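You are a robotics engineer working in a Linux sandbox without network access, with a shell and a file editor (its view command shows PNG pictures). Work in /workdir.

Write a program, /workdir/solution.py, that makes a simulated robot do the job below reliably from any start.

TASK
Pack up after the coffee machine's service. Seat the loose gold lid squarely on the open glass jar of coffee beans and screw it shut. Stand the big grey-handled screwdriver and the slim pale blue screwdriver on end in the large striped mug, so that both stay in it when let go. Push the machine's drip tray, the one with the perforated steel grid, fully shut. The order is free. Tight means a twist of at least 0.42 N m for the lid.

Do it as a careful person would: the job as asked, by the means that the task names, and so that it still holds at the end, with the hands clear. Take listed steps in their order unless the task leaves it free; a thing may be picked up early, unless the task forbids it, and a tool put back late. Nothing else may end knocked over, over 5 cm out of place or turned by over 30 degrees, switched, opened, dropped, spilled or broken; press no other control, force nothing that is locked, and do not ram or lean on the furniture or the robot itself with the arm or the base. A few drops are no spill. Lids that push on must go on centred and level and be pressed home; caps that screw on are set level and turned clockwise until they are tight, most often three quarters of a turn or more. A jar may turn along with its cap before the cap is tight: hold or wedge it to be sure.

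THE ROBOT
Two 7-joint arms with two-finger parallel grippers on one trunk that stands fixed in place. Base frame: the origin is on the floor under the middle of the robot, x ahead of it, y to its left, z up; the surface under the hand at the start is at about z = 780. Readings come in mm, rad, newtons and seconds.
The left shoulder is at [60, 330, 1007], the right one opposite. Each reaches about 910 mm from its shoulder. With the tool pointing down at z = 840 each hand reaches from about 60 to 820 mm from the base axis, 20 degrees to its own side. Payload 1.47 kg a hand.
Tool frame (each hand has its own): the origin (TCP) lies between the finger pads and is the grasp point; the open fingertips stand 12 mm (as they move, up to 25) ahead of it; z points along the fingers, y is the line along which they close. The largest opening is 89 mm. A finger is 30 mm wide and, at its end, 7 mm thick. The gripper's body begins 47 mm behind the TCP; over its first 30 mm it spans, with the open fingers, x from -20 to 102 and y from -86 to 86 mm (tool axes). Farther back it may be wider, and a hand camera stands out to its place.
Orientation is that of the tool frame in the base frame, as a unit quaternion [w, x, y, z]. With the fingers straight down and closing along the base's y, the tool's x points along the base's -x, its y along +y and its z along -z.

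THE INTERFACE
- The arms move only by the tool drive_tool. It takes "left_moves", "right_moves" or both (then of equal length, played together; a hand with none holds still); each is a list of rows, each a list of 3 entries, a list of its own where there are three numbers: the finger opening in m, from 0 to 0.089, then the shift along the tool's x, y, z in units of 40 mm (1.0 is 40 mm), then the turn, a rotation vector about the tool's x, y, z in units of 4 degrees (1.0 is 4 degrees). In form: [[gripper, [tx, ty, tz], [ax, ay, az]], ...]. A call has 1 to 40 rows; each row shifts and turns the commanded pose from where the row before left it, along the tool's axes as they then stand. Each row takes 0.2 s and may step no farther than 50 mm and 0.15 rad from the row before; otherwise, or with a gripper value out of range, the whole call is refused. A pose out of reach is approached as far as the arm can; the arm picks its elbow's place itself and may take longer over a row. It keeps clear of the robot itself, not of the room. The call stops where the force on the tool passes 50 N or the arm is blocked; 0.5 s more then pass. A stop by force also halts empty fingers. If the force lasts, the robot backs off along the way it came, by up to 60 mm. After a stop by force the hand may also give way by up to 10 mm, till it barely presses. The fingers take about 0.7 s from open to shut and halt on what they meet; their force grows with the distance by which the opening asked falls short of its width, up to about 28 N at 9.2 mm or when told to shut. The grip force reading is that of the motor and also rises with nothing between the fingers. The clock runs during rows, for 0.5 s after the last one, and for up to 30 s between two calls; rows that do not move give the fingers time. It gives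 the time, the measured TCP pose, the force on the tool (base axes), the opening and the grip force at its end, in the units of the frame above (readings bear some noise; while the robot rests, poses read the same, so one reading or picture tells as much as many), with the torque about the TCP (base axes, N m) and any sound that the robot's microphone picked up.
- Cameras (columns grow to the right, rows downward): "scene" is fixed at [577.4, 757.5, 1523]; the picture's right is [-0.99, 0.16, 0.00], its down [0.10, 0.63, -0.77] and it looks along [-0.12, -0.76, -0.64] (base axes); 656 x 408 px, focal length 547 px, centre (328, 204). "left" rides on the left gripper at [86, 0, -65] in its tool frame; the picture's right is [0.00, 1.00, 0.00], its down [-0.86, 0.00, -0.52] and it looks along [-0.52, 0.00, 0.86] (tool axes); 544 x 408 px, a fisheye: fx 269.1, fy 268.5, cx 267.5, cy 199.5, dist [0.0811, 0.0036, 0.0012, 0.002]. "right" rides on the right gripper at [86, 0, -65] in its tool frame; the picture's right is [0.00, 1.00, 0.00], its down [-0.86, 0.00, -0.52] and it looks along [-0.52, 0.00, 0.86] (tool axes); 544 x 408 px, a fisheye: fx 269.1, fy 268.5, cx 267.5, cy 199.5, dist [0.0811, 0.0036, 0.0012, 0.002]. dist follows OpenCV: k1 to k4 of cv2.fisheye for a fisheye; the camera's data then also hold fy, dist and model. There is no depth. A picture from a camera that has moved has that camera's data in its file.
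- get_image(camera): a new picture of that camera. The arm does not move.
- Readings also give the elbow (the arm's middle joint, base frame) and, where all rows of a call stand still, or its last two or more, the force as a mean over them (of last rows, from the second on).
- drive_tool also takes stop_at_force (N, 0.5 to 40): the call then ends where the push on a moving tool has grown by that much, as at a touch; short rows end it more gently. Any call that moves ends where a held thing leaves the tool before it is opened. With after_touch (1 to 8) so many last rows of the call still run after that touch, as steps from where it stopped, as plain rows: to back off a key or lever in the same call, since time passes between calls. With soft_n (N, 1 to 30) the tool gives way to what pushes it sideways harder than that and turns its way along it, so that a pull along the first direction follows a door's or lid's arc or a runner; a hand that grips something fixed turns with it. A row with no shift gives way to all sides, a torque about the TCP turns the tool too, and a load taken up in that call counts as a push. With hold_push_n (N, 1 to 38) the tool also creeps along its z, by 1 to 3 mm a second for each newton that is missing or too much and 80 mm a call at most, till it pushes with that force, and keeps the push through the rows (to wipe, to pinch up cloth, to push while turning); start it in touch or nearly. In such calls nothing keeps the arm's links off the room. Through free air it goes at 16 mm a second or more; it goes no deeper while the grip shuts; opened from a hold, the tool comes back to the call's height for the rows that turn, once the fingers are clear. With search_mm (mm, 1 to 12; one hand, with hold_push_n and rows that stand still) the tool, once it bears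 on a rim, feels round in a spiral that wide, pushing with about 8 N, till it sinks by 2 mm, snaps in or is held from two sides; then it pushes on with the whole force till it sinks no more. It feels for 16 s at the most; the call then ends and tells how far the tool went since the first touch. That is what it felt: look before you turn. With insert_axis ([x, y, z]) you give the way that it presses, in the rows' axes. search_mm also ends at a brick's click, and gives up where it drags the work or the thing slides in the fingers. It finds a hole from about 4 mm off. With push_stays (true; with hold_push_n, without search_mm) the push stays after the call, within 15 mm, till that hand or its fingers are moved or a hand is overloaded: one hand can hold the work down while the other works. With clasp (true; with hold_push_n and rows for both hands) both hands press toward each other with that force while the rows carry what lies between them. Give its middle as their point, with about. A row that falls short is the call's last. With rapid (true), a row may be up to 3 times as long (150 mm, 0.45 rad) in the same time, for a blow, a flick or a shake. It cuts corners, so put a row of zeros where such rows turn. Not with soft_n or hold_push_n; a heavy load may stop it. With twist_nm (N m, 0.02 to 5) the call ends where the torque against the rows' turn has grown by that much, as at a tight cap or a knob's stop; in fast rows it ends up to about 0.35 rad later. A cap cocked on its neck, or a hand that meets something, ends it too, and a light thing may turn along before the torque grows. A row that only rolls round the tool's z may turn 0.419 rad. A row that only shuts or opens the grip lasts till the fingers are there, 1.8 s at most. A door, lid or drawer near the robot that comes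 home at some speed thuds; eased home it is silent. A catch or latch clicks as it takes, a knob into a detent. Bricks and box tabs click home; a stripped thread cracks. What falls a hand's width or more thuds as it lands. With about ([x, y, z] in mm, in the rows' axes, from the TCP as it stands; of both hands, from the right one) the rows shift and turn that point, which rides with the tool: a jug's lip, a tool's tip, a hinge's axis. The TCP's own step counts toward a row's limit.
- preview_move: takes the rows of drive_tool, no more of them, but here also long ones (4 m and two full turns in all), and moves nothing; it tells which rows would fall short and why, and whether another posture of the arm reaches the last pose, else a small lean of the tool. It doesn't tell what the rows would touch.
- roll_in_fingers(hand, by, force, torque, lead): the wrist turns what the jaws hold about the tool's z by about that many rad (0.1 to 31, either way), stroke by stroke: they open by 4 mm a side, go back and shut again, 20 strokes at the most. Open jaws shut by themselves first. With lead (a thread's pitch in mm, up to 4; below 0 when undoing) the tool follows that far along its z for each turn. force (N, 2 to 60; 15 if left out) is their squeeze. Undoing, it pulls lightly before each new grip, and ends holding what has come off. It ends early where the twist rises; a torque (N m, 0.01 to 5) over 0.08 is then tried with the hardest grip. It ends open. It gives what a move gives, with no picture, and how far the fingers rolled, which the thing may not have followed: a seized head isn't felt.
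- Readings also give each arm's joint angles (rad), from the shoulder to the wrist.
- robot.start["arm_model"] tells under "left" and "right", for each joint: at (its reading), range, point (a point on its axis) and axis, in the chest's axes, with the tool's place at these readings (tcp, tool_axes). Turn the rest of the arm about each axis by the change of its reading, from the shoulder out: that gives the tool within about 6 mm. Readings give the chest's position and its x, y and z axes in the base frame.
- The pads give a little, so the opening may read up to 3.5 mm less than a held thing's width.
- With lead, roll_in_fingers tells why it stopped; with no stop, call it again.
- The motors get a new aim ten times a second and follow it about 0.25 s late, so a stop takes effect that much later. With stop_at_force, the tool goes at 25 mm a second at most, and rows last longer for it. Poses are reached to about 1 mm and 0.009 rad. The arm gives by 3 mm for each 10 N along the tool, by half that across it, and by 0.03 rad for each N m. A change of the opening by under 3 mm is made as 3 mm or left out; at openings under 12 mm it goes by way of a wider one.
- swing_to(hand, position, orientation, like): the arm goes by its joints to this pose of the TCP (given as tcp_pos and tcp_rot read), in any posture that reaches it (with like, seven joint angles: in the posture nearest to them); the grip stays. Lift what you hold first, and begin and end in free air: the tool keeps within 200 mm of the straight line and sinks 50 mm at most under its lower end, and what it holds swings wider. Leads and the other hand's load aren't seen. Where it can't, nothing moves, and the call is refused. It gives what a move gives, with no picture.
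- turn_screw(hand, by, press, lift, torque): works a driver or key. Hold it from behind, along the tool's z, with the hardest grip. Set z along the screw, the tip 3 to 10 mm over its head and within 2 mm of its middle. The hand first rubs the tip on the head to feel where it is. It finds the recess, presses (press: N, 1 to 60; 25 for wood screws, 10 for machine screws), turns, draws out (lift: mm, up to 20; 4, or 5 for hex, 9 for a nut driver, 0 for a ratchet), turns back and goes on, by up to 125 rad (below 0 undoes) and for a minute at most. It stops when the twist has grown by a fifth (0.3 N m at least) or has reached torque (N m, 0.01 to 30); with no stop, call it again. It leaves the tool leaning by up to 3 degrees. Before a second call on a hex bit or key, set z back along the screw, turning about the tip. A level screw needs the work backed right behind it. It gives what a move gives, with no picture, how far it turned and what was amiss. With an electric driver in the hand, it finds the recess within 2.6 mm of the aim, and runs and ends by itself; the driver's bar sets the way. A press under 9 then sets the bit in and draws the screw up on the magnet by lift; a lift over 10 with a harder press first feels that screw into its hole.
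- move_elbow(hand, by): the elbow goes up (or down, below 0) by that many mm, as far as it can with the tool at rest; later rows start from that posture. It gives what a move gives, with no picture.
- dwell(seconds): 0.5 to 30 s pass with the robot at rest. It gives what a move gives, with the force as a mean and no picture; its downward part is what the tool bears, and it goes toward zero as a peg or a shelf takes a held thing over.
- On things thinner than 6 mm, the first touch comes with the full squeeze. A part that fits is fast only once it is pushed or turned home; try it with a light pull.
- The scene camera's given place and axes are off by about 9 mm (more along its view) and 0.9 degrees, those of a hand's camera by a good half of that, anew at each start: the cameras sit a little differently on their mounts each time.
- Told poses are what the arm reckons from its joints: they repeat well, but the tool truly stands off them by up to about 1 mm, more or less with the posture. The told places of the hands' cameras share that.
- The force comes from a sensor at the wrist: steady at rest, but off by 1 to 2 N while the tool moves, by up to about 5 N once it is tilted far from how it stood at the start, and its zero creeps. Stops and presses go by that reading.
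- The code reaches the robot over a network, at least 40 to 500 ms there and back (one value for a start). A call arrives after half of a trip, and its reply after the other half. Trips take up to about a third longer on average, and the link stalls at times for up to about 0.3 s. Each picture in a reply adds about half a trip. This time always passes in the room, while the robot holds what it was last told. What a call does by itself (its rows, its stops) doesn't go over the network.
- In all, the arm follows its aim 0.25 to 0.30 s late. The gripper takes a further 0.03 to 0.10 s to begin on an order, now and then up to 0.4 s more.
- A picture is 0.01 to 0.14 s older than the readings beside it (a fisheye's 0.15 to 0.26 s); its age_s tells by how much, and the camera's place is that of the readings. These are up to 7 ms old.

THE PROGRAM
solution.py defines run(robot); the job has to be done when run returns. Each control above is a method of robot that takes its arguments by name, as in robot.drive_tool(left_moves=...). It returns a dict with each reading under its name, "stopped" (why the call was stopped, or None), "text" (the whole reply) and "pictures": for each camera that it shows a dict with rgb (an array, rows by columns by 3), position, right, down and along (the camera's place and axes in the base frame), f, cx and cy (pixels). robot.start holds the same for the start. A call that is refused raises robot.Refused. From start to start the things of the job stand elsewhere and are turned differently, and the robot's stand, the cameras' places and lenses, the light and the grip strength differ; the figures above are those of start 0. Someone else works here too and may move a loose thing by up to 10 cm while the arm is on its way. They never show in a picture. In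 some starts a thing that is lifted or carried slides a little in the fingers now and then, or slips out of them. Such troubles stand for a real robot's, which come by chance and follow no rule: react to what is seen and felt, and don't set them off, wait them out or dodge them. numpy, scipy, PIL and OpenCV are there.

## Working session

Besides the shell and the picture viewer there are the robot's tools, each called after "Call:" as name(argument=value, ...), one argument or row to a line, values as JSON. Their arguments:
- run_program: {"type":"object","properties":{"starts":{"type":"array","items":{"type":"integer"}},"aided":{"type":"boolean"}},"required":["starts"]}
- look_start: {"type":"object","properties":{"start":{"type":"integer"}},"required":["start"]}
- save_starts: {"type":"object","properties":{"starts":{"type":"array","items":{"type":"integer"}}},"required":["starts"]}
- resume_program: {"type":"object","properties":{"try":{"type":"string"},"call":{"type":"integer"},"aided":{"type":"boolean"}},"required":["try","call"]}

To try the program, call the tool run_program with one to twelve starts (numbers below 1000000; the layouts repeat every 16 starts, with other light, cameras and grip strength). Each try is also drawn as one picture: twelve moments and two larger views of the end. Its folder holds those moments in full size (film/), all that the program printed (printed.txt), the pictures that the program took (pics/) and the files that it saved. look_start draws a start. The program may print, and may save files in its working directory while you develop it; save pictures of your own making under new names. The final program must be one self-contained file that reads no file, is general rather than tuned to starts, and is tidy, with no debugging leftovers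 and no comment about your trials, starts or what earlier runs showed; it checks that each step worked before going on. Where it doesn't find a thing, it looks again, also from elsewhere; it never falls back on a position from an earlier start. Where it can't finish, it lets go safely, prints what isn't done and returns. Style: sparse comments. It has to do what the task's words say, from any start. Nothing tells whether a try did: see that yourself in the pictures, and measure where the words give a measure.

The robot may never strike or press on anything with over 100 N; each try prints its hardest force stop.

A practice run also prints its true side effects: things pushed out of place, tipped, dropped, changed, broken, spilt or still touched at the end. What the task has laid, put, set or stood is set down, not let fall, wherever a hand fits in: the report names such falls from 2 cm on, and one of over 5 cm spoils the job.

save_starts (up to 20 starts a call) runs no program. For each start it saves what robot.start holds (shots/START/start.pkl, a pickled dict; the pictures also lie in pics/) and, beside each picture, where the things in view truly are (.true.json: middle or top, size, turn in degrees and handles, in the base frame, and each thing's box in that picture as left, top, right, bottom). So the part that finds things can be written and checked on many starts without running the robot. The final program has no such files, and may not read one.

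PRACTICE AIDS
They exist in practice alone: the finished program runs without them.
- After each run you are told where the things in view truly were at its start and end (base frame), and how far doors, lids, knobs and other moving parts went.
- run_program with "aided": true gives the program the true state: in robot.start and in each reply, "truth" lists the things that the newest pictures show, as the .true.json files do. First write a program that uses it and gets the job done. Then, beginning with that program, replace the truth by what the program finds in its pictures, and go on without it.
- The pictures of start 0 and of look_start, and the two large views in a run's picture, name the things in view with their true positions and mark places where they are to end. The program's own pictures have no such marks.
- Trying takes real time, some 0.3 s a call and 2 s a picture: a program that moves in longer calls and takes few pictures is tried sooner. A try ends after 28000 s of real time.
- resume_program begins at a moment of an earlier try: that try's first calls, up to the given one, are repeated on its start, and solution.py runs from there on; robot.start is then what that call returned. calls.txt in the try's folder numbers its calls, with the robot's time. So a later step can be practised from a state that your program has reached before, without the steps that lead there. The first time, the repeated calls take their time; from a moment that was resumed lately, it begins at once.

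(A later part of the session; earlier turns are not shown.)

Call:
run_program(
  starts=[4,7,8,9,12,13,14,15],
  aided=true,
)

```text
start 4: the program crashed; ended at 179 s after 112 calls; force stops 0; side effects: none; picture: runs/011_start4/film.png
truly, at the start (base frame, mm): bean jar middle [353.0, 341.0, 839.0], turned -54.0 degrees; grey screwdriver middle [749.0, 220.0, 791.0], turned -178.0 degrees; striped mug middle [536.0, 41.0, 825.0], turned -149.0 degrees; blue screwdriver middle [638.0, 194.0, 787.0], turned -172.0 degrees; drip tray middle [503.0, -162.0, 805.0], slid to 115.0 (shut 0.0, open 230.0); cup size dial middle [518.0, -74.0, 1056.0], turned to 0.0 degrees (shut 0.0, open 120.0); power key middle [516.0, -128.0, 1053.0], slid to -0.0 (shut 0.0, open 2.0); coffee key middle [515.0, -156.0, 1053.0], slid to -0.0 (shut 0.0, open 2.0); rinse key middle [516.0, -184.0, 1053.0], slid to -0.0 (shut 0.0, open 2.0); aroma dial middle [518.0, -235.0, 1053.0], turned to 0.0 degrees (shut 0.0, open 120.0); coffee spout middle [492.0, -156.0, 927.0], slid to 0.0 (shut 0.0, open 12.0); lid middle [330.0, 220.0, 787.0], turned -180.0 degrees; rail bracket middle [592.0, -218.0, 1057.0], slid to 0.0 (shut 0.0, open 8.0); drip grid middle [410.0, -149.0, 813.0], turned -180.0 degrees; torch switch middle [613.0, 336.0, 816.0], slid to -0.0 (shut 0.0, open 6.0); pocket torch middle [622.0, 339.0, 797.0], turned 20.0 degrees
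truly, at the end (base frame, mm): bean jar middle [353.0, 341.0, 839.0], turned -54.0 degrees; grey screwdriver middle [749.0, 220.0, 791.0], turned -178.0 degrees; striped mug middle [536.0, 41.0, 825.0], turned -149.0 degrees; blue screwdriver middle [638.0, 194.0, 787.0], turned -172.0 degrees; drip tray middle [618.0, -162.0, 805.0], slid to -0.0 (shut 0.0, open 230.0); lid middle [353.0, 341.0, 894.0], turned 126.0 degrees; cup size dial middle [518.0, -74.0, 1056.0], turned to 0.0 degrees (shut 0.0, open 120.0); power key middle [516.0, -128.0, 1053.0], slid to -0.0 (shut 0.0, open 2.0); coffee spout middle [492.0, -156.0, 926.0], slid to 0.1 (shut 0.0, open 12.0); aroma dial middle [518.0, -235.0, 1053.0], turned to 0.0 degrees (shut 0.0, open 120.0); rail bracket middle [592.0, -218.0, 1057.0], slid to -0.0 (shut 0.0, open 8.0); drip grid middle [525.0, -149.0, 813.0], turned 180.0 degrees; torch switch middle [613.0, 336.0, 816.0], slid to -0.0 (shut 0.0, open 6.0); pocket torch middle [622.0, 339.0, 797.0], turned 20.0 degrees; espresso cup middle [580.0, 500.0, 808.0], turned -160.0 degrees; brew unit middle [652.0, -202.0, 945.0], turned -180.0 degrees
truly, parts that move: drip tray slides from 0 (shut) to 230 (open) mm: 115 at the start, -0 to 115 on the way, -0 at the end; cup size dial turns from 0 (shut) to 120 (open) degrees: 0 at the start, 0 to 0 on the way, 0 at the end; power key slides from 0 (shut) to 2 (open) mm: -0 at the start, -0 to -0 on the way, -0 at the end; coffee key slides from 0 (shut) to 2 (open) mm: -0 at the start, -0 to -0 on the way, -0 at the end; rinse key slides from 0 (shut) to 2 (open) mm: -0 at the start, -0 to -0 on the way, -0 at the end; aroma dial turns from 0 (shut) to 120 (open) degrees: 0 at the start, 0 to 0 on the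 way, 0 at the end; coffee spout slides from 0 (shut) to 12 (open) mm: 0 at the start, 0 to 0.1 on the way, 0.1 at the end; rail bracket slides from 0 (shut) to 8 (open) mm: 0 at the start, 0 to 0 on the way, -0 at the end
cpu 1.0
Traceback (most recent call last):
  File "solution.py", line 365, in run
    _run(REC)
    ~~~~^^^^^
  File "solution.py", line 312, in run
    tray(robot,right); survey(robot,left); lid(robot,left,right)
                                           ~~~^^^^^^^^^^^^^^^^^^
  File "solution.py", line 279, in lid
    right.move(right.p-110*H[:,2],stride=15); right.move(right.p+60*UP); right.move([350,-60,1040],tool_axes(90,80)); right.move([300,-250,1060],tool_axes(180))
                                                                                                                      ~~~~~~~~~~^^^^^^^^^^^^^^^^^^^^^^^^^^^^^^^^
  File "solution.py", line 196, in move
    raise Trouble(f"the {self.name} hand was stopped on its way to {np.round(p)}")
<run_path>.Trouble: the right hand was stopped on its way to [ 300 -250 1060]

start 7: the program ran to its end; ended at 299 s after 176 calls; force stops 0; side effects: none; picture: runs/011_start7/film.png
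truly, at the start (base frame, mm): bean jar middle [442.0, 240.0, 839.0], turned 69.0 degrees; grey screwdriver middle [749.0, 170.0, 791.0], turned -178.0 degrees; striped mug middle [536.0, -9.0, 825.0], turned -149.0 degrees; blue screwdriver middle [638.0, 144.0, 787.0], turned -172.0 degrees; drip tray middle [503.0, -212.0, 805.0], slid to 115.0 (shut 0.0, open 230.0); cup size dial middle [518.0, -125.0, 1056.0], turned to 0.0 degrees (shut 0.0, open 120.0); power key middle [516.0, -178.0, 1053.0], slid to -0.0 (shut 0.0, open 2.0); coffee spout middle [492.0, -206.0, 927.0], slid to 0.0 (shut 0.0, open 12.0); aroma dial middle [518.0, -285.0, 1053.0], turned to 0.0 degrees (shut 0.0, open 120.0); rail bracket middle [591.0, -268.0, 1057.0], slid to 0.0 (shut 0.0, open 8.0); drip grid middle [410.0, -199.0, 813.0], turned 180.0 degrees; grounds box middle [540.0, -224.0, 833.0], turned 180.0 degrees; brew unit middle [652.0, -252.0, 945.0], turned 180.0 degrees; service door middle [647.0, -301.0, 957.0], turned to 0.0 degrees (shut 0.0, open 100.0); coffee puck middle [566.0, -197.0, 796.0], turned 180.0 degrees; lid middle [330.0, 170.0, 787.0], turned 180.0 degrees
truly, at the end (base frame, mm): bean jar middle [442.0, 241.0, 839.0], turned 68.0 degrees; grey screwdriver middle [579.0, 17.0, 872.0], turned 20.0 degrees; striped mug middle [536.0, -9.0, 825.0], turned -149.0 degrees; blue screwdriver middle [556.0, -3.0, 839.0], turned -61.0 degrees; drip tray middle [618.0, -213.0, 805.0], slid to -0.0 (shut 0.0, open 230.0); lid middle [442.0, 241.0, 894.0], turned 173.0 degrees; rinse key middle [516.0, -234.0, 1053.0], slid to -0.0 (shut 0.0, open 2.0); coffee key middle [515.0, -206.0, 1053.0], slid to -0.0 (shut 0.0, open 2.0); aroma dial middle [518.0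, -285.0, 1053.0], turned to 0.0 degrees (shut 0.0, open 120.0); power key middle [516.0, -178.0, 1053.0], slid to -0.0 (shut 0.0, open 2.0); coffee spout middle [492.0, -206.0, 926.0], slid to 0.1 (shut 0.0, open 12.0); cup size dial middle [518.0, -125.0, 1056.0], turned to 0.0 degrees (shut 0.0, open 120.0); rail bracket middle [591.0, -268.0, 1057.0], slid to -0.0 (shut 0.0, open 8.0); torch switch middle [613.0, 285.0, 816.0], slid to -0.0 (shut 0.0, open 6.0); drip grid middle [525.0, -199.0, 813.0], turned 180.0 degrees; pocket torch middle [622.0, 289.0, 797.0], turned 20.0 degrees
truly, parts that move: drip tray slides from 0 (shut) to 230 (open) mm: 115 at the start, -0 to 115 on the way, -0 at the end; cup size dial turns from 0 (shut) to 120 (open) degrees: 0 at the start, 0 to 0 on the way, 0 at the end; power key slides from 0 (shut) to 2 (open) mm: -0 at the start, -0 to -0 on the way, -0 at the end; coffee spout slides from 0 (shut) to 12 (open) mm: 0 at the start, 0 to 0.1 on the way, 0.1 at the end; aroma dial turns from 0 (shut) to 120 (open) degrees: 0 at the start, 0 to 0 on the way, 0 at the end; rail bracket slides from 0 (shut) to 8 (open) mm: 0 at the start, 0 to 0 on the way, -0 at the end; service door turns from 0 (shut) to 100 (open) degrees: 0 at the start, 0 to 0 on the way, -0 at the end; coffee key slides from 0 (shut) to 2 (open) mm: -0 at the start, -0 to -0 on the way, -0 at the end
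cpu 1.6

start 8: the program crashed; ended at 96 s after 69 calls; force stops 0; side effects: none; picture: runs/011_start8/film.png
truly, at the start (base frame, mm): bean jar middle [550.0, 330.0, 839.0], turned -81.0 degrees; grey screwdriver middle [799.0, 220.0, 791.0], turned -178.0 degrees; striped mug middle [586.0, 41.0, 825.0], turned -149.0 degrees; blue screwdriver middle [688.0, 194.0, 787.0], turned -172.0 degrees; drip tray middle [553.0, -163.0, 805.0], slid to 115.0 (shut 0.0, open 230.0); cup size dial middle [568.0, -75.0, 1056.0], turned to 0.0 degrees (shut 0.0, open 120.0); power key middle [566.0, -128.0, 1053.0], slid to -0.0 (shut 0.0, open 2.0); coffee key middle [565.0, -156.0, 1053.0], slid to -0.0 (shut 0.0, open 2.0); rinse key middle [566.0, -184.0, 1053.0], slid to -0.0 (shut 0.0, open 2.0); aroma dial middle [568.0, -235.0, 1053.0], turned to 0.0 degrees (shut 0.0, open 120.0); coffee spout middle [542.0, -156.0, 927.0], slid to 0.0 (shut 0.0, open 12.0); lid middle [380.0, 220.0, 787.0], turned 180.0 degrees; rail bracket middle [641.0, -218.0, 1057.0], slid to 0.0 (shut 0.0, open 8.0); drip grid middle [460.0, -149.0, 813.0], turned 180.0 degrees
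truly, at the end (base frame, mm): bean jar middle [551.0, 330.0, 839.0], turned -81.0 degrees; grey screwdriver middle [799.0, 220.0, 791.0], turned -178.0 degrees; striped mug middle [586.0, 41.0, 825.0], turned -149.0 degrees; blue screwdriver middle [688.0, 194.0, 787.0], turned -172.0 degrees; drip tray middle [668.0, -163.0, 805.0], slid to -0.0 (shut 0.0, open 230.0); lid middle [551.0, 330.0, 897.0], turned 73.0 degrees; torch switch middle [663.0, 335.0, 816.0], slid to -0.0 (shut 0.0, open 6.0); pocket torch middle [672.0, 339.0, 797.0], turned 20.0 degrees; espresso cup middle [630.0, 500.0, 808.0], turned -160.0 degrees; cup size dial middle [568.0, -75.0, 1056.0], turned to 0.0 degrees (shut 0.0, open 120.0); coffee spout middle [542.0, -156.0, 926.0], slid to 0.1 (shut 0.0, open 12.0); flat brush middle [659.0, 123.0, 784.0], turned -170.0 degrees; lid middle [800.0, 450.0, 933.0], turned -100.0 degrees; descaler bottle middle [800.0, 450.0, 859.0], turned -100.0 degrees; espresso cup middle [710.0, 550.0, 808.0], turned -90.0 degrees; teaspoon middle [580.0, 620.0, 787.0], turned -128.0 degrees
truly, parts that move: drip tray slides from 0 (shut) to 230 (open) mm: 115 at the start, -0 to 115 on the way, -0 at the end; cup size dial turns from 0 (shut) to 120 (open) degrees: 0 at the start, 0 to 0 on the way, 0 at the end; power key slides from 0 (shut) to 2 (open) mm: -0 at the start, -0 to -0 on the way, -0 at the end; coffee key slides from 0 (shut) to 2 (open) mm: -0 at the start, -0 to -0 on the way, -0 at the end; rinse key slides from 0 (shut) to 2 (open) mm: -0 at the start, -0 to -0 on the way, -0 at the end; aroma dial turns from 0 (shut) to 120 (open) degrees: 0 at the start, 0 to 0 on the way, 0 at the end; coffee spout slides from 0 (shut) to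 12 (open) mm: 0 at the start, 0 to 0.1 on the way, 0.1 at the end; rail bracket slides from 0 (shut) to 8 (open) mm: 0 at the start, 0 to 0 on the way, 0 at the end
cpu 0.7
Traceback (most recent call last):
  File "solution.py", line 365, in run
    _run(REC)
    ~~~~^^^^^
  File "solution.py", line 312, in run
    tray(robot,right); survey(robot,left); lid(robot,left,right)
                                           ~~~^^^^^^^^^^^^^^^^^^
  File "solution.py", line 262, in lid
    right.move([350,-60,1040],tool_axes(90,80))
    ~~~~~~~~~~^^^^^^^^^^^^^^^^^^^^^^^^^^^^^^^^^
  File "solution.py", line 196, in move
    raise Trouble(f"the {self.name} hand was stopped on its way to {np.round(p)}")
<run_path>.Trouble: the right hand was stopped on its way to [ 350  -60 1040]

start 9: the program ran to its end; ended at 266 s after 181 calls; force stops 0; side effects: none; picture: runs/011_start9/film.png
truly, at the start (base frame, mm): bean jar middle [407.0, 328.0, 839.0], turned -5.0 degrees; grey screwdriver middle [799.0, 170.0, 791.0], turned -178.0 degrees; striped mug middle [586.0, -9.0, 825.0], turned -149.0 degrees; blue screwdriver middle [688.0, 144.0, 787.0], turned -172.0 degrees; drip tray middle [553.0, -213.0, 805.0], slid to 115.0 (shut 0.0, open 230.0); cup size dial middle [568.0, -125.0, 1056.0], turned to 0.0 degrees (shut 0.0, open 120.0); power key middle [566.0, -178.0, 1053.0], slid to -0.0 (shut 0.0, open 2.0); coffee key middle [565.0, -206.0, 1053.0], slid to -0.0 (shut 0.0, open 2.0); aroma dial middle [568.0, -285.0, 1053.0], turned to 0.0 degrees (shut 0.0, open 120.0); lid middle [380.0, 170.0, 787.0], turned 180.0 degrees; coffee spout middle [542.0, -206.0, 927.0], slid to 0.0 (shut 0.0, open 12.0); rail bracket middle [641.0, -268.0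, 1057.0], slid to 0.0 (shut 0.0, open 8.0); torch switch middle [663.0, 285.0, 816.0], slid to -0.0 (shut 0.0, open 6.0); pocket torch middle [672.0, 289.0, 797.0], turned 20.0 degrees; drip grid middle [460.0, -199.0, 813.0], turned 180.0 degrees; espresso cup middle [630.0, 450.0, 808.0], turned -160.0 degrees
truly, at the end (base frame, mm): bean jar middle [406.0, 327.0, 839.0], turned -5.0 degrees; grey screwdriver middle [628.0, 18.0, 873.0], turned 19.0 degrees; striped mug middle [586.0, -9.0, 825.0], turned -149.0 degrees; blue screwdriver middle [607.0, -1.0, 839.0], turned -44.0 degrees; drip tray middle [668.0, -213.0, 805.0], slid to -0.0 (shut 0.0, open 230.0); lid middle [406.0, 327.0, 894.0], turned 125.0 degrees; coffee spout middle [542.0, -206.0, 926.0], slid to 0.1 (shut 0.0, open 12.0); cup size dial middle [568.0, -125.0, 1056.0], turned to 0.0 degrees (shut 0.0, open 120.0); rail bracket middle [641.0, -268.0, 1057.0], slid to 0.0 (shut 0.0, open 8.0); torch switch middle [663.0, 285.0, 816.0], slid to -0.0 (shut 0.0, open 6.0); pocket torch middle [672.0, 289.0, 797.0], turned 20.0 degrees; drip grid middle [575.0, -199.0, 813.0], turned 180.0 degrees; flat brush middle [659.0, 73.0, 784.0], turned -170.0 degrees; service door middle [697.0, -301.0, 957.0], turned to 0.0 degrees (shut 0.0, open 100.0); espresso cup middle [630.0, 450.0, 808.0], turned -160.0 degrees; brew unit middle [702.0, -252.0, 945.0], turned 180.0 degrees
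truly, parts that move: drip tray slides from 0 (shut) to 230 (open) mm: 115 at the start, -0 to 115 on the way, -0 at the end; cup size dial turns from 0 (shut) to 120 (open) degrees: 0 at the start, 0 to 0 on the way, 0 at the end; power key slides from 0 (shut) to 2 (open) mm: -0 at the start, -0 to -0 on the way, -0 at the end; coffee key slides from 0 (shut) to 2 (open) mm: -0 at the start, -0 to -0 on the way, -0 at the end; aroma dial turns from 0 (shut) to 120 (open) degrees: 0 at the start, 0 to 0 on the way, 0 at the end; coffee spout slides from 0 (shut) to 12 (open) mm: 0 at the start, 0 to 0.1 on the way, 0.1 at the end; rail bracket slides from 0 (shut) to 8 (open) mm: 0 at the start, 0 to 0 on the way, 0 at the end; torch switch slides from 0 (shut) to 6 (open) mm: -0 at the start, -0 to -0 on the way, -0 at the end
cpu 1.7

start 12: the program crashed; ended at 92 s after 70 calls; force stops 0; side effects: none; picture: runs/011_start12/film.png
truly, at the start (base frame, mm): bean jar middle [444.0, 348.0, 839.0], turned 91.0 degrees; grey screwdriver middle [799.0, 170.0, 791.0], turned -178.0 degrees; striped mug middle [586.0, -9.0, 825.0], turned -149.0 degrees; blue screwdriver middle [688.0, 144.0, 787.0], turned -172.0 degrees; drip tray middle [553.0, -213.0, 805.0], slid to 115.0 (shut 0.0, open 230.0); cup size dial middle [568.0, -125.0, 1056.0], turned to 0.0 degrees (shut 0.0, open 120.0); power key middle [566.0, -178.0, 1053.0], slid to -0.0 (shut 0.0, open 2.0); coffee key middle [565.0, -206.0, 1053.0], slid to -0.0 (shut 0.0, open 2.0); rinse key middle [566.0, -234.0, 1053.0], slid to -0.0 (shut 0.0, open 2.0); coffee spout middle [542.0, -206.0, 927.0], slid to 0.0 (shut 0.0, open 12.0); rail bracket middle [641.0, -268.0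, 1057.0], slid to 0.0 (shut 0.0, open 8.0); drip grid middle [460.0, -199.0, 813.0], turned 180.0 degrees; torch switch middle [663.0, 285.0, 816.0], slid to -0.0 (shut 0.0, open 6.0); espresso cup middle [630.0, 450.0, 808.0], turned -160.0 degrees; lid middle [380.0, 170.0, 787.0], turned 180.0 degrees; pocket torch middle [672.0, 289.0, 797.0], turned 20.0 degrees
truly, at the end (base frame, mm): bean jar middle [444.0, 348.0, 839.0], turned 91.0 degrees; grey screwdriver middle [799.0, 170.0, 791.0], turned -178.0 degrees; striped mug middle [586.0, -9.0, 825.0], turned -149.0 degrees; blue screwdriver middle [688.0, 144.0, 787.0], turned -172.0 degrees; drip tray middle [668.0, -213.0, 805.0], slid to 0.0 (shut 0.0, open 230.0); lid middle [444.0, 348.0, 897.0], turned 32.0 degrees; cup size dial middle [568.0, -125.0, 1056.0], turned to 0.0 degrees (shut 0.0, open 120.0); espresso cup middle [630.0, 450.0, 808.0], turned -160.0 degrees; torch switch middle [663.0, 285.0, 816.0], slid to -0.0 (shut 0.0, open 6.0); pocket torch middle [672.0, 289.0, 797.0], turned 20.0 degrees; teaspoon middle [580.0, 570.0, 787.0], turned -128.0 degrees; espresso cup middle [710.0, 500.0, 808.0], turned -90.0 degrees; drip grid middle [575.0, -199.0, 813.0], turned 180.0 degrees; rail bracket middle [641.0, -268.0, 1057.0], slid to 0.0 (shut 0.0, open 8.0); lid middle [800.0, 400.0, 933.0], turned -100.0 degrees; descaler bottle middle [800.0, 400.0, 859.0], turned -100.0 degrees
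truly, parts that move: drip tray slides from 0 (shut) to 230 (open) mm: 115 at the start, -0 to 115 on the way, 0 at the end; cup size dial turns from 0 (shut) to 120 (open) degrees: 0 at the start, 0 to 0 on the way, 0 at the end; power key slides from 0 (shut) to 2 (open) mm: -0 at the start, -0 to -0 on the way, -0 at the end; coffee key slides from 0 (shut) to 2 (open) mm: -0 at the start, -0 to -0 on the way, -0 at the end; rinse key slides from 0 (shut) to 2 (open) mm: -0 at the start, -0 to -0 on the way, -0 at the end; coffee spout slides from 0 (shut) to 12 (open) mm: 0 at the start, 0 to 0.1 on the way, 0.1 at the end; rail bracket slides from 0 (shut) to 8 (open) mm: 0 at the start, 0 to 0 on the way, 0 at the end; torch switch slides from 0 (shut) to 6 (open) mm: -0 at the start, -0 to -0 on the way, -0 at the end
cpu 0.7
Traceback (most recent call last):
  File "solution.py", line 365, in run
    _run(REC)
    ~~~~^^^^^
  File "solution.py", line 312, in run
    tray(robot,right); survey(robot,left); lid(robot,left,right)
                                           ~~~^^^^^^^^^^^^^^^^^^
  File "solution.py", line 262, in lid
    right.move([350,-60,1040],tool_axes(90,80))
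    ~~~~~~~~~~^^^^^^^^^^^^^^^^^^^^^^^^^^^^^^^^^
  File "solution.py", line 196, in move
    raise Trouble(f"the {self.name} hand was stopped on its way to {np.round(p)}")
<run_path>.Trouble: the right hand was stopped on its way to [ 350  -60 1040]

start 13: the program crashed; ended at 93 s after 70 calls; force stops 0; side effects: none; picture: runs/011_start13/film.png
truly, at the start (base frame, mm): bean jar middle [441.0, 340.0, 839.0], turned -162.0 degrees; grey screwdriver middle [849.0, 170.0, 791.0], turned -178.0 degrees; striped mug middle [636.0, -9.0, 825.0], turned -149.0 degrees; blue screwdriver middle [738.0, 144.0, 787.0], turned -172.0 degrees; drip tray middle [603.0, -213.0, 805.0], slid to 115.0 (shut 0.0, open 230.0); cup size dial middle [618.0, -125.0, 1056.0], turned to 0.0 degrees (shut 0.0, open 120.0); power key middle [616.0, -178.0, 1053.0], slid to -0.0 (shut 0.0, open 2.0); coffee key middle [615.0, -206.0, 1053.0], slid to -0.0 (shut 0.0, open 2.0); rinse key middle [616.0, -234.0, 1053.0], slid to -0.0 (shut 0.0, open 2.0); aroma dial middle [618.0, -285.0, 1053.0], turned to 0.0 degrees (shut 0.0, open 120.0); coffee spout middle [592.0, -206.0, 927.0], slid to 0.0 (shut 0.0, open 12.0); lid middle [430.0, 170.0, 787.0], turned 180.0 degrees; rail bracket middle [691.0, -268.0, 1057.0], slid to 0.0 (shut 0.0, open 8.0); drip grid middle [510.0, -199.0, 813.0], turned 180.0 degrees; grounds box middle [640.0, -224.0, 833.0], turned 180.0 degrees; torch switch middle [713.0, 285.0, 816.0], slid to -0.0 (shut 0.0, open 6.0)
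truly, at the end (base frame, mm): bean jar middle [442.0, 340.0, 839.0], turned -161.0 degrees; grey screwdriver middle [849.0, 170.0, 791.0], turned -178.0 degrees; striped mug middle [636.0, -9.0, 825.0], turned -149.0 degrees; blue screwdriver middle [738.0, 144.0, 787.0], turned -172.0 degrees; drip tray middle [718.0, -213.0, 805.0], slid to -0.0 (shut 0.0, open 230.0); lid middle [442.0, 340.0, 897.0], turned 19.0 degrees; cup size dial middle [618.0, -125.0, 1056.0], turned to 0.0 degrees (shut 0.0, open 120.0); espresso cup middle [680.0, 450.0, 808.0], turned -160.0 degrees; torch switch middle [713.0, 285.0, 816.0], slid to -0.0 (shut 0.0, open 6.0); teaspoon middle [630.0, 570.0, 787.0], turned -128.0 degrees; pocket torch middle [722.0, 288.0, 797.0], turned 20.0 degrees; espresso cup middle [760.0, 500.0, 808.0], turned -90.0 degrees; drip grid middle [625.0, -199.0, 813.0], turned 180.0 degrees; rail bracket middle [691.0, -268.0, 1057.0], slid to -0.0 (shut 0.0, open 8.0); flat brush middle [709.0, 73.0, 784.0], turned -170.0 degrees; lid middle [850.0, 400.0, 933.0], turned -100.0 degrees
truly, parts that move: drip tray slides from 0 (shut) to 230 (open) mm: 115 at the start, -0 to 115 on the way, -0 at the end; cup size dial turns from 0 (shut) to 120 (open) degrees: 0 at the start, 0 to 0 on the way, 0 at the end; power key slides from 0 (shut) to 2 (open) mm: -0 at the start, -0 to -0 on the way, -0 at the end; coffee key slides from 0 (shut) to 2 (open) mm: -0 at the start, -0 to -0 on the way, -0 at the end; rinse key slides from 0 (shut) to 2 (open) mm: -0 at the start, -0 to -0 on the way, -0 at the end; aroma dial turns from 0 (shut) to 120 (open) degrees: 0 at the start, 0 to 0 on the way, 0 at the end; coffee spout slides from 0 (shut) to 12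 (open) mm: 0 at the start, 0 to 0.1 on the way, 0.1 at the end; rail bracket slides from 0 (shut) to 8 (open) mm: 0 at the start, 0 to 0 on the way, -0 at the end
cpu 0.7
Traceback (most recent call last):
  File "solution.py", line 365, in run
    _run(REC)
    ~~~~^^^^^
  File "solution.py", line 312, in run
    tray(robot,right); survey(robot,left); lid(robot,left,right)
                                           ~~~^^^^^^^^^^^^^^^^^^
  File "solution.py", line 262, in lid
    right.move([350,-60,1040],tool_axes(90,80))
    ~~~~~~~~~~^^^^^^^^^^^^^^^^^^^^^^^^^^^^^^^^^
  File "solution.py", line 196, in move
    raise Trouble(f"the {self.name} hand was stopped on its way to {np.round(p)}")
<run_path>.Trouble: the right hand was stopped on its way to [ 350  -60 1040]

start 14: the program ran to its end; ended at 233 s after 172 calls; force stops 0; side effects: none; picture: runs/011_start14/film.png
truly, at the start (base frame, mm): bean jar middle [428.0, 345.0, 839.0], turned -56.0 degrees; grey screwdriver middle [799.0, 120.0, 791.0], turned -178.0 degrees; striped mug middle [586.0, -59.0, 825.0], turned -149.0 degrees; blue screwdriver middle [688.0, 94.0, 787.0], turned -172.0 degrees; drip tray middle [553.0, -262.0, 805.0], slid to 115.0 (shut 0.0, open 230.0); cup size dial middle [568.0, -174.0, 1056.0], turned to 0.0 degrees (shut 0.0, open 120.0); power key middle [566.0, -228.0, 1053.0], slid to -0.0 (shut 0.0, open 2.0); coffee key middle [565.0, -256.0, 1053.0], slid to -0.0 (shut 0.0, open 2.0); rinse key middle [566.0, -284.0, 1053.0], slid to -0.0 (shut 0.0, open 2.0); aroma dial middle [568.0, -335.0, 1053.0], turned to 0.0 degrees (shut 0.0, open 120.0); coffee spout middle [542.0, -256.0, 927.0], slid to 0.0 (shut 0.0, open 12.0); lid middle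 [380.0, 120.0, 787.0], turned -180.0 degrees; rail bracket middle [642.0, -318.0, 1057.0], slid to 0.0 (shut 0.0, open 8.0); drip grid middle [460.0, -249.0, 813.0], turned -180.0 degrees; grounds box middle [590.0, -274.0, 833.0], turned -180.0 degrees; brew unit middle [702.0, -302.0, 945.0], turned -180.0 degrees
truly, at the end (base frame, mm): bean jar middle [427.0, 345.0, 839.0], turned -56.0 degrees; grey screwdriver middle [627.0, -28.0, 874.0], turned 20.0 degrees; striped mug middle [586.0, -59.0, 825.0], turned -150.0 degrees; blue screwdriver middle [611.0, -46.0, 839.0], turned -48.0 degrees; drip tray middle [668.0, -262.0, 805.0], slid to -0.0 (shut 0.0, open 230.0); lid middle [427.0, 345.0, 894.0], turned 127.0 degrees; coffee key middle [565.0, -256.0, 1053.0], slid to -0.0 (shut 0.0, open 2.0); power key middle [566.0, -228.0, 1053.0], slid to -0.0 (shut 0.0, open 2.0); rinse key middle [566.0, -284.0, 1053.0], slid to -0.0 (shut 0.0, open 2.0); coffee spout middle [542.0, -256.0, 926.0], slid to 0.1 (shut 0.0, open 12.0); cup size dial middle [568.0, -174.0, 1056.0], turned to 0.0 degrees (shut 0.0, open 120.0); aroma dial middle [568.0, -335.0, 1053.0], turned to 0.0 degrees (shut 0.0, open 120.0); torch switch middle [663.0, 236.0, 816.0], slid to -0.0 (shut 0.0, open 6.0); rail bracket middle [642.0, -318.0, 1057.0], slid to -0.0 (shut 0.0, open 8.0); pocket torch middle [672.0, 239.0, 797.0], turned 20.0 degrees; drip grid middle [575.0, -249.0, 813.0], turned 180.0 degrees
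truly, parts that move: drip tray slides from 0 (shut) to 230 (open) mm: 115 at the start, -0 to 115 on the way, -0 at the end; cup size dial turns from 0 (shut) to 120 (open) degrees: 0 at the start, 0 to 0 on the way, 0 at the end; power key slides from 0 (shut) to 2 (open) mm: -0 at the start, -0 to -0 on the way, -0 at the end; coffee key slides from 0 (shut) to 2 (open) mm: -0 at the start, -0 to -0 on the way, -0 at the end; rinse key slides from 0 (shut) to 2 (open) mm: -0 at the start, -0 to -0 on the way, -0 at the end; aroma dial turns from 0 (shut) to 120 (open) degrees: 0 at the start, 0 to 0 on the way, 0 at the end; coffee spout slides from 0 (shut) to 12 (open) mm: 0 at the start, 0 to 0.1 on the way, 0.1 at the end; rail bracket slides from 0 (shut) to 8 (open) mm: 0 at the start, 0 to 0 on the way, -0 at the end
cpu 1.6

start 15: the program ran to its end; ended at 235 s after 178 calls; force stops 0; side effects: none; picture: runs/011_start15/film.png
truly, at the start (base frame, mm): bean jar middle [467.0, 278.0, 839.0], turned 21.0 degrees; grey screwdriver middle [799.0, 120.0, 791.0], turned -178.0 degrees; striped mug middle [586.0, -59.0, 825.0], turned -149.0 degrees; blue screwdriver middle [688.0, 94.0, 787.0], turned -172.0 degrees; drip tray middle [553.0, -263.0, 805.0], slid to 115.0 (shut 0.0, open 230.0); cup size dial middle [568.0, -175.0, 1056.0], turned to 0.0 degrees (shut 0.0, open 120.0); power key middle [566.0, -228.0, 1053.0], slid to -0.0 (shut 0.0, open 2.0); coffee key middle [565.0, -256.0, 1053.0], slid to -0.0 (shut 0.0, open 2.0); rinse key middle [566.0, -284.0, 1053.0], slid to -0.0 (shut 0.0, open 2.0); coffee spout middle [542.0, -256.0, 927.0], slid to 0.0 (shut 0.0, open 12.0); aroma dial middle [568.0, -335.0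, 1053.0], turned to 0.0 degrees (shut 0.0, open 120.0); drip grid middle [460.0, -249.0, 813.0], turned 180.0 degrees; rail bracket middle [641.0, -318.0, 1057.0], slid to 0.0 (shut 0.0, open 8.0); lid middle [380.0, 120.0, 787.0], turned 180.0 degrees; grounds box middle [590.0, -274.0, 833.0], turned 180.0 degrees; brew unit middle [702.0, -302.0, 945.0], turned 180.0 degrees
truly, at the end (base frame, mm): bean jar middle [467.0, 278.0, 839.0], turned 21.0 degrees; grey screwdriver middle [629.0, -33.0, 872.0], turned 18.0 degrees; striped mug middle [586.0, -59.0, 825.0], turned -149.0 degrees; blue screwdriver middle [606.0, -53.0, 838.0], turned -59.0 degrees; drip tray middle [668.0, -263.0, 805.0], slid to -0.0 (shut 0.0, open 230.0); lid middle [467.0, 278.0, 894.0], turned 144.0 degrees; coffee key middle [565.0, -256.0, 1053.0], slid to -0.0 (shut 0.0, open 2.0); power key middle [566.0, -228.0, 1053.0], slid to -0.0 (shut 0.0, open 2.0); rinse key middle [566.0, -284.0, 1053.0], slid to -0.0 (shut 0.0, open 2.0); coffee spout middle [542.0, -256.0, 926.0], slid to 0.1 (shut 0.0, open 12.0); cup size dial middle [568.0, -175.0, 1056.0], turned to 0.0 degrees (shut 0.0, open 120.0); aroma dial middle [568.0, -335.0, 1053.0], turned to 0.0 degrees (shut 0.0, open 120.0); torch switch middle [663.0, 235.0, 816.0], slid to -0.0 (shut 0.0, open 6.0); rail bracket middle [641.0, -318.0, 1057.0], slid to 0.0 (shut 0.0, open 8.0); pocket torch middle [672.0, 239.0, 797.0], turned 20.0 degrees; drip grid middle [575.0, -249.0, 813.0], turned 180.0 degrees
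truly, parts that move: drip tray slides from 0 (shut) to 230 (open) mm: 115 at the start, -0 to 115 on the way, -0 at the end; cup size dial turns from 0 (shut) to 120 (open) degrees: 0 at the start, 0 to 0 on the way, 0 at the end; power key slides from 0 (shut) to 2 (open) mm: -0 at the start, -0 to -0 on the way, -0 at the end; coffee key slides from 0 (shut) to 2 (open) mm: -0 at the start, -0 to -0 on the way, -0 at the end; rinse key slides from 0 (shut) to 2 (open) mm: -0 at the start, -0 to -0 on the way, -0 at the end; coffee spout slides from 0 (shut) to 12 (open) mm: 0 at the start, 0 to 0.1 on the way, 0.1 at the end; aroma dial turns from 0 (shut) to 120 (open) degrees: 0 at the start, 0 to 0 on the way, 0 at the end; rail bracket slides from 0 (shut) to 8 (open) mm: 0 at the start, 0 to 0 on the way, 0 at the end
cpu 1.7
```

```bash
cd /workdir && for s in 4 8 12 13; do echo == $s; grep -v -E ' pic |#|@' runs/011_start$s/log.txt | tail -2 | cut -c1-330; done; for s in 4 7 8 9 12 13 14 15; do echo == $s; grep -E 'OFF|lid/feel l|@' runs/011_start$s/log.txt | sed -E 's/^[0-9]+ [0-9.]+ lid.feel l \[[0-9.]+, [0-9.]+, ([0-9.]+)\].*/z \1/; s/ +@ //; s/ +# //; s/screwdriver//; s/\.0//g; s/ at \[[^]]*\]//' | uniq | head -60 | tr '\n' ';' | cut -c1-1500; echo; done
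```

```text
== 4
111 176.8 lid/move r [349.4, -60.3, 1039.9] F [-0.5, 0.0, -0.4] T [0.04, -0.01, -0.08] gap 88.8 0.1 q [0.7, -0.5, -0.4, 2.7, 1.4, 1.1, -2.2]
112 178.5 lid/move r [342.3, -87.8, 1043.0] F [-0.5, -0.2, -0.5] T [0.07, -0.02, -0.06] gap 88.8 0.1 q [0.6, -0.6, -0.4, 2.7, 1.2, 1.0, -2.2] the right forearm leant on something, up to 12 N stops so far: 1 stopped in row 5 (right hand): the arm was blocked; the commanded pose is now the measured one
== 8
68 91.0 lid/grip l [550.1, 329.9, 908.9] F [-0.1, 0.1, 0.3] T [-0.01, -0.01, 0.0] gap 82.5 0.1 q [0.6, 0.2, -0.6, 2.1, 0.1, 1.0, 1.8]
69 96.0 lid/move r [345.1, -115.0, 1047.5] F [0.3, 0.2, -0.4] T [-0.04, 0.04, 0.04] gap 88.7 0.0 q [0.5, -0.7, -0.2, 2.6, 0.7, 1.1, -2.2] the right forearm leant on something, up to 65 N hardest press of base, trunk or arm so far: 65 N stops so far: 1 stopped in row 12 (right hand): the arm was blocked (forearm on something outs
== 12
69 87.3 lid/grip l [443.8, 348.0, 926.2] F [-0.1, 0.3, -0.2] T [-0.04, -0.02, -0.01] gap 82.1 0.0 q [0.5, -0.3, -0.5, 2.4, -0.2, 1.0, 1.9]
70 91.9 lid/move r [348.6, -84.6, 1043.5] F [-0.5, 0.2, 0.6] T [-0.2, -0.08, -0.07] gap 88.3 0.0 q [0.9, -0.7, -0.6, 2.7, 1.0, 0.9, -2.1] the right forearm leant on something, up to 30 N stops so far: 1 stopped in row 16 (right hand): the arm was blocked; the commanded pose is now the measured one
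== 13
69 88.0 lid/grip l [440.8, 340.3, 910.0] F [-0.2, 0.0, 0.1] T [0.01, -0.03, 0.0] gap 81.6 0.1 q [-0.2, -0.2, 0.2, 2.4, 0.1, 0.9, 1.8]
70 92.7 lid/move r [348.4, -84.4, 1044.6] F [-0.3, -0.6, -0.2] T [0.07, -0.03, -0.06] gap 88.8 0.1 q [0.9, -0.7, -0.6, 2.7, 1.0, 0.9, -2.1] the right forearm leant on something, up to 39 N stops so far: 1 stopped in row 16 (right hand): the arm was blocked (forearm on something outside); the commanded pose is now 
== 4
moved drip grid [410, -149, 813] -> [525, -149, 813] 180 0;z 799.7;held lid [-0.6, 0.2, 12] 180 0;held lid [-0.5, 0.3, 12.3] -180 0;held lid [-0.9, -0.1, 12.5] 26 0;held lid [0.2, -0.1, 12.3] 26 0;held lid [-0.8, -0.3, 12.3] 26 0;OFF 5;held lid [-0.8, 0, 13.1] 26 0;z 918.5;held lid [-0.4, -0.8, 12.5] 26 0;OFF 4;held lid [-0.6, 0.2, 12.2] 26 0;z 918.3;held lid [-0.7, -0.1, 13.3] 26 0;OFF 3;held lid [-0.6, -0.5, 12.7] 26 0;z 918.4;held lid [0.3, -0.3, 12.4] 26 0;OFF 2;held lid [0.2, -0, 13] 26 0;z 918.4;held lid [-0.8, -0.2, 12.4] 26 0;OFF 0;held lid [-0.7, 0, 12.9] 26 1;z 909.8;held lid [-0.3, -0.1, 12.8] 26 0;moved espresso cup [580, 500, 808] -> [660, 550, 808] -90 0;moved espresso cup [660, 550, 808] -> [580, 500, 808] -160 0;moved espresso cup [580, 500, 808] -> [660, 550, 808] -90 0;moved espresso cup [660, 550, 808] -> [580, 500, 808] -160 0;moved espresso cup [580, 500, 808] -> [660, 550, 808] -90 0;moved espresso cup [660, 550, 808] -> [580, 500, 808] -160 0;moved espresso cup [580, 500, 808] -> [660, 550, 808] -90 0;held lid [-0.4, -0.6, 13.3] -43 0;moved espresso cup [660, 550, 808] -> [580, 500, 808] -160 0;moved espresso cup [580, 500, 808] -> [660, 550, 808] -90 0;held lid [-0.2, -0.6, 11.9] -113 0;moved espresso cup [660, 550, 808] -> [580, 500, 808] -160 0;moved espresso cup [580, 500, 808] -> [660, 550,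 808] -90 0;held lid [-0.4, -0.2, 9.8] 177 0;moved espresso cup [660, 550, 808] -> [580, 500, 808] -160 0;moved espresso cup [580, 500, 808] -> [660, 550, 808] -

== 7
moved drip grid [410, -199, 813] -> [525, -199, 813] 180 0;moved grounds box [540, -224, 833] -> [655, -224, 833] 180 0;z 800.1;held lid [0.1, -0.5, 12.3] -180 1;held lid [0.5, -0.1, 12.4] -180 1;held lid [0.4, 0.3, 11.9] 73 1;held lid [-0.5, 0.1, 12.5] 73 1;OFF 5;held lid [0.2, -0.4, 12.1] 73 1;z 917.5;held lid [0.6, 0.1, 12.5] 73 1;OFF 4;held lid [0.1, 0.2, 12] 73 1;z 917.2;held lid [0.4, 0.2, 12.2] 73 1;OFF 3;held lid [-0.1, 0.3, 11.6] 73 1;z 917.1;held lid [0.1, -0.5, 12.1] 73 3;OFF 2;held lid [0.5, -0.6, 12] 73 3;z 915.7;held lid [0.3, 0.4, 12.7] 74 4;OFF 0;held lid [0.4, 0.4, 12] 74 4;z 910.5;held lid [-0.4, -0.1, 11.5] 74 3;held lid [-0.5, 0.2, 14.1] 3 0;held lid [-0.5, 0, 13.8] -67 0;held lid [-0.5, 0.1, 12.7] -136 0;held lid [-0.1, -0.1, 10.9] -175 0;held lid [-0.3, 0.7, 10.8] 171 0;held blue  [34.9, -0.8, 47.9] -171 0;held blue  [34.8, -1, 47.6] -171 0;held blue  [35, -1.2, 48.2] -171 0;held blue  [34.8, -1.6, 48.1] -56 75;held blue  [35.4, -1.2, 48.3] -56 75;held blue  [34.7, -1.2, 47.6] -56 75;held blue  [35.1, -1.5, 47.8] -56 80;moved blue  [548, 2, 849] -> [552, -3, 838] -56 54;held grey  [36.3, 0.3, 43.7] -178 0;held grey  [35.6, -0, 44.5] -178 0;held grey  [36, 0, 44.6] -178 0;held grey  [35.5, -0.3, 44.2] 20 85;held grey  [35.5, -0.3, 44.2] 19 85;held grey  [35.5, 0.3, 44.3] 21 85;held grey  [36, -0.5, 43.9] 21 81;moved blue  [552, -3, 838] -> [556, -1, 838] -61 55;held grey  [36, -0.5, 43.9] 21 81;moved grey  [576, 19, 878] -> [579, 17, 872] 20 59;

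== 8
moved drip grid [460, -149, 813] -> [575, -149, 813] 180 0;z 801.1;held lid [-0.2, 0.4, 12.3] -180 1;held lid [-0.5, -0.1, 12.6] -180 1;held lid [0.3, -0, 11.7] 72 1;held lid [0, 0.5, 12.2] 72 1;moved espresso cup [630, 500, 808] -> [710, 550, 808] -90 0;held lid [0, 0.5, 12.2] 72 1;moved espresso cup [710, 550, 808] -> [630, 500, 808] -160 0;moved espresso cup [630, 500, 808] -> [710, 550, 808] -90 0;OFF 5;held lid [0.1, 0.4, 12.4] 72 1;moved espresso cup [710, 550, 808] -> [630, 500, 808] -160 0;moved espresso cup [630, 500, 808] -> [710, 550, 808] -90 0;z 917.8;held lid [0.1, 0.1, 11.8] 72 1;moved espresso cup [710, 550, 808] -> [630, 500, 808] -160 0;moved espresso cup [630, 500, 808] -> [710, 550, 808] -90 0;held lid [0.1, 0.1, 11.8] 72 1;moved espresso cup [710, 550, 808] -> [630, 500, 808] -160 0;moved espresso cup [630, 500, 808] -> [710, 550, 808] -90 0;OFF 4;held lid [0, 0.4, 12.3] 72 1;moved espresso cup [710, 550, 808] -> [630, 500, 808] -160 0;moved espresso cup [630, 500, 808] -> [710, 550, 808] -90 0;z 918;held lid [-0, -0.1, 12] 72 1;moved espresso cup [710, 550, 808] -> [630, 500, 808] -160 0;moved espresso cup [630, 500, 808] -> [710, 550, 808] -90 0;held lid [-0, -0.1, 12] 72 1;moved espresso cup [710, 550, 808] -> [630, 500, 808] -160 0;moved espresso cup [630, 500, 808] -> [710, 550, 808] -90 0;OFF 3;held lid [0.3, -0.3, 12.3] 73 1;moved espresso cup [710, 550, 808] -> [630, 500, 808] -160 0;moved espresso cup [630, 500, 808] -> [710, 550, 808] -90 0;z 91

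== 9
moved drip grid [460, -199, 813] -> [575, -199, 813] 180 0;moved grounds box [590, -224, 833] -> [705, -224, 833] 180 0;moved espresso cup [630, 450, 808] -> [710, 500, 808] -90 0;moved espresso cup [710, 500, 808] -> [630, 450, 808] -160 0;moved espresso cup [630, 450, 808] -> [710, 500, 808] -90 0;moved espresso cup [710, 500, 808] -> [630, 450, 808] -160 0;z 800.3;held lid [0.1, 0.9, 12.4] -180 1;held lid [0.1, 0.6, 12.1] -180 1;held lid [0.9, -0.1, 12.7] 25 1;moved espresso cup [630, 450, 808] -> [710, 500, 808] -90 0;held lid [0.9, -0.1, 12.5] 25 1;moved espresso cup [710, 500, 808] -> [630, 450, 808] -160 0;moved espresso cup [630, 450, 808] -> [710, 500, 808] -90 0;held lid [0.9, -0.1, 12.5] 25 1;moved espresso cup [710, 500, 808] -> [630, 450, 808] -160 0;moved espresso cup [630, 450, 808] -> [710, 500, 808] -90 0;OFF 5;held lid [1.1, -0.1, 12.4] 25 1;moved espresso cup [710, 500, 808] -> [630, 450, 808] -160 0;moved espresso cup [630, 450, 808] -> [710, 500, 808] -90 0;z 918;held lid [1.2, -0.3, 12] 25 1;moved espresso cup [710, 500, 808] -> [630, 450, 808] -160 0;moved espresso cup [630, 450, 808] -> [710, 500, 808] -90 0;held lid [1.2, -0.3, 12] 25 1;moved espresso cup [710, 500, 808] -> [630, 450, 808] -160 0;moved espresso cup [630, 450, 808] -> [710, 500, 808] -90 0;OFF 4;held lid [1.1, -0.2, 12.1] 25 1;moved espresso cup [710, 500, 808] -> [630, 450, 808] -160 0;moved espresso cup [630, 450, 808] -> [710, 500, 808] -90 0;z 918.2;held lid [1, -0.1, 12.2] 25 1;mo

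== 12
moved drip grid [460, -199, 813] -> [575, -199, 813] 180 0;moved grounds box [590, -224, 833] -> [705, -224, 833] 180 0;moved espresso cup [630, 450, 808] -> [710, 500, 808] -90 0;moved espresso cup [710, 500, 808] -> [630, 450, 808] -160 0;moved espresso cup [630, 450, 808] -> [710, 500, 808] -90 0;moved espresso cup [710, 500, 808] -> [630, 450, 808] -160 0;z 800.9;held lid [-0.4, 0, 12.9] 180 1;held lid [-0.1, -0.1, 13.3] 180 1;held lid [1.3, 0.7, 12.8] 34 1;held lid [2.6, 0.4, 13.2] 31 1;moved espresso cup [630, 450, 808] -> [710, 500, 808] -90 0;held lid [1.6, 0.1, 13.2] 31 1;moved espresso cup [710, 500, 808] -> [630, 450, 808] -160 0;moved espresso cup [630, 450, 808] -> [710, 500, 808] -90 0;OFF 5;held lid [2, 0.2, 12.5] 32 1;moved espresso cup [710, 500, 808] -> [630, 450, 808] -160 0;moved espresso cup [630, 450, 808] -> [710, 500, 808] -90 0;z 918.9;held lid [2.5, 0.2, 12.9] 32 0;moved espresso cup [710, 500, 808] -> [630, 450, 808] -160 0;moved espresso cup [630, 450, 808] -> [710, 500, 808] -90 0;held lid [2.5, 0.2, 12.9] 32 0;moved espresso cup [710, 500, 808] -> [630, 450, 808] -160 0;moved espresso cup [630, 450, 808] -> [710, 500, 808] -90 0;OFF 4;held lid [2.3, 0.5, 13.4] 32 0;moved espresso cup [710, 500, 808] -> [630, 450, 808] -160 0;moved espresso cup [630, 450, 808] -> [710, 500, 808] -90 0;z 918.7;held lid [2.2, -0.2, 12.7] 32 1;moved espresso cup [710, 500, 808] -> [630, 450, 808] -160 0;moved espresso cup [630, 450, 808] -> [710, 500, 808] -90 0;held

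== 13
moved drip grid [510, -199, 813] -> [625, -199, 813] 180 0;moved espresso cup [680, 450, 808] -> [760, 500, 808] -90 0;moved espresso cup [760, 500, 808] -> [680, 450, 808] -160 0;moved espresso cup [680, 450, 808] -> [760, 500, 808] -90 0;moved espresso cup [760, 500, 808] -> [680, 450, 808] -160 0;z 800.6;held lid [-0.3, -0.7, 12.8] -180 1;held lid [0.1, -0.1, 12.8] -180 1;held lid [1.1, -0.2, 12.3] 19 1;moved espresso cup [680, 450, 808] -> [760, 500, 808] -90 0;held lid [1.3, -0.4, 12.8] 19 1;moved espresso cup [760, 500, 808] -> [680, 450, 808] -160 0;moved espresso cup [680, 450, 808] -> [760, 500, 808] -90 0;held lid [1, 0.5, 12.8] 19 1;moved espresso cup [760, 500, 808] -> [680, 450, 808] -160 0;moved espresso cup [680, 450, 808] -> [760, 500, 808] -90 0;OFF 5;held lid [1, 0.2, 13] 19 1;moved espresso cup [760, 500, 808] -> [680, 450, 808] -160 0;moved espresso cup [680, 450, 808] -> [760, 500, 808] -90 0;z 918.8;held lid [0.9, 0.7, 12.8] 19 1;moved espresso cup [760, 500, 808] -> [680, 450, 808] -160 0;moved espresso cup [680, 450, 808] -> [760, 500, 808] -90 0;held lid [1.2, -0.3, 12.8] 19 1;moved espresso cup [760, 500, 808] -> [680, 450, 808] -160 0;moved espresso cup [680, 450, 808] -> [760, 500, 808] -90 0;OFF 4;held lid [1.2, -0.2, 12.9] 19 1;moved espresso cup [760, 500, 808] -> [680, 450, 808] -160 0;moved espresso cup [680, 450, 808] -> [760, 500, 808] -90 0;z 918.7;held lid [0.9, 0.3, 12.7] 19 1;moved espresso cup [760, 500, 808] -> [680, 450, 808] -160 0;m

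== 14
moved drip grid [460, -249, 813] -> [575, -249, 813] 180 0;moved espresso cup [630, 400, 808] -> [710, 450, 808] -90 0;moved espresso cup [710, 450, 808] -> [630, 400, 808] -160 0;moved espresso cup [630, 400, 808] -> [710, 450, 808] -90 0;moved espresso cup [710, 450, 808] -> [630, 400, 808] -160 0;z 800.7;held lid [-0.1, 0.6, 12.9] 180 1;held lid [-0.5, 0, 13.1] 180 1;held lid [-0.8, -0.8, 13.1] 27 1;moved espresso cup [630, 400, 808] -> [710, 450, 808] -90 0;held lid [-1.3, -0.1, 12.9] 27 1;moved espresso cup [710, 450, 808] -> [630, 400, 808] -160 0;moved espresso cup [630, 400, 808] -> [710, 450, 808] -90 0;held lid [-1.3, -0.1, 12.9] 27 1;moved espresso cup [710, 450, 808] -> [630, 400, 808] -160 0;moved espresso cup [630, 400, 808] -> [710, 450, 808] -90 0;OFF 5;held lid [-1.3, -0.9, 12.4] 27 1;moved espresso cup [710, 450, 808] -> [630, 400, 808] -160 0;moved espresso cup [630, 400, 808] -> [710, 450, 808] -90 0;z 918.6;held lid [-1.2, 0.1, 12.6] 27 1;moved espresso cup [710, 450, 808] -> [630, 400, 808] -160 0;moved espresso cup [630, 400, 808] -> [710, 450, 808] -90 0;moved casing screw [607, 637, 782] -> [636, 619, 782] -125 9;held lid [-1.2, 0.1, 12.6] 27 1;moved espresso cup [710, 450, 808] -> [630, 400, 808] -160 0;moved espresso cup [630, 400, 808] -> [710, 450, 808] -90 0;OFF 4;held lid [-1.1, -0.7, 12.7] 27 1;moved espresso cup [710, 450, 808] -> [630, 400, 808] -160 0;moved espresso cup [630, 400, 808] -> [710, 450, 808] -90 0;moved casing screw [636, 619, 7

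== 15
moved drip grid [460, -249, 813] -> [575, -249, 813] 180 0;moved grounds box [590, -274, 833] -> [705, -274, 833] 180 0;moved espresso cup [630, 400, 808] -> [710, 450, 808] -90 0;moved espresso cup [710, 450, 808] -> [630, 400, 808] -160 0;moved espresso cup [630, 400, 808] -> [710, 450, 808] -90 0;moved espresso cup [710, 450, 808] -> [630, 400, 808] -160 0;z 800.5;held lid [0.1, 0, 12.7] 180 0;held lid [0.3, 0.1, 13.1] 180 0;held lid [0.5, -0, 13.6] 44 0;held lid [0.2, 0.2, 13.7] 44 0;moved espresso cup [630, 400, 808] -> [710, 450, 808] -90 0;held lid [0.2, 0.2, 13.7] 44 0;moved espresso cup [710, 450, 808] -> [630, 400, 808] -160 0;moved espresso cup [630, 400, 808] -> [710, 450, 808] -90 0;OFF 5;held lid [0.2, -0.4, 13.3] 44 0;moved espresso cup [710, 450, 808] -> [630, 400, 808] -160 0;moved espresso cup [630, 400, 808] -> [710, 450, 808] -90 0;z 918.8;held lid [-0.3, -0.2, 12.8] 44 0;moved espresso cup [710, 450, 808] -> [630, 400, 808] -160 0;moved espresso cup [630, 400, 808] -> [710, 450, 808] -90 0;held lid [-0.3, -0.2, 12.8] 44 0;moved espresso cup [710, 450, 808] -> [630, 400, 808] -160 0;moved espresso cup [630, 400, 808] -> [710, 450, 808] -90 0;OFF 4;held lid [-0.3, -0.5, 13.1] 44 0;moved espresso cup [710, 450, 808] -> [630, 400, 808] -160 0;moved espresso cup [630, 400, 808] -> [710, 450, 808] -90 0;z 918.3;held lid [0.2, -0, 13.3] 44 2;moved espresso cup [710, 450, 808] -> [630, 400, 808] -160 0;moved espresso cup [630, 400, 808] -> [710, 450, 808] -90 0;h
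```

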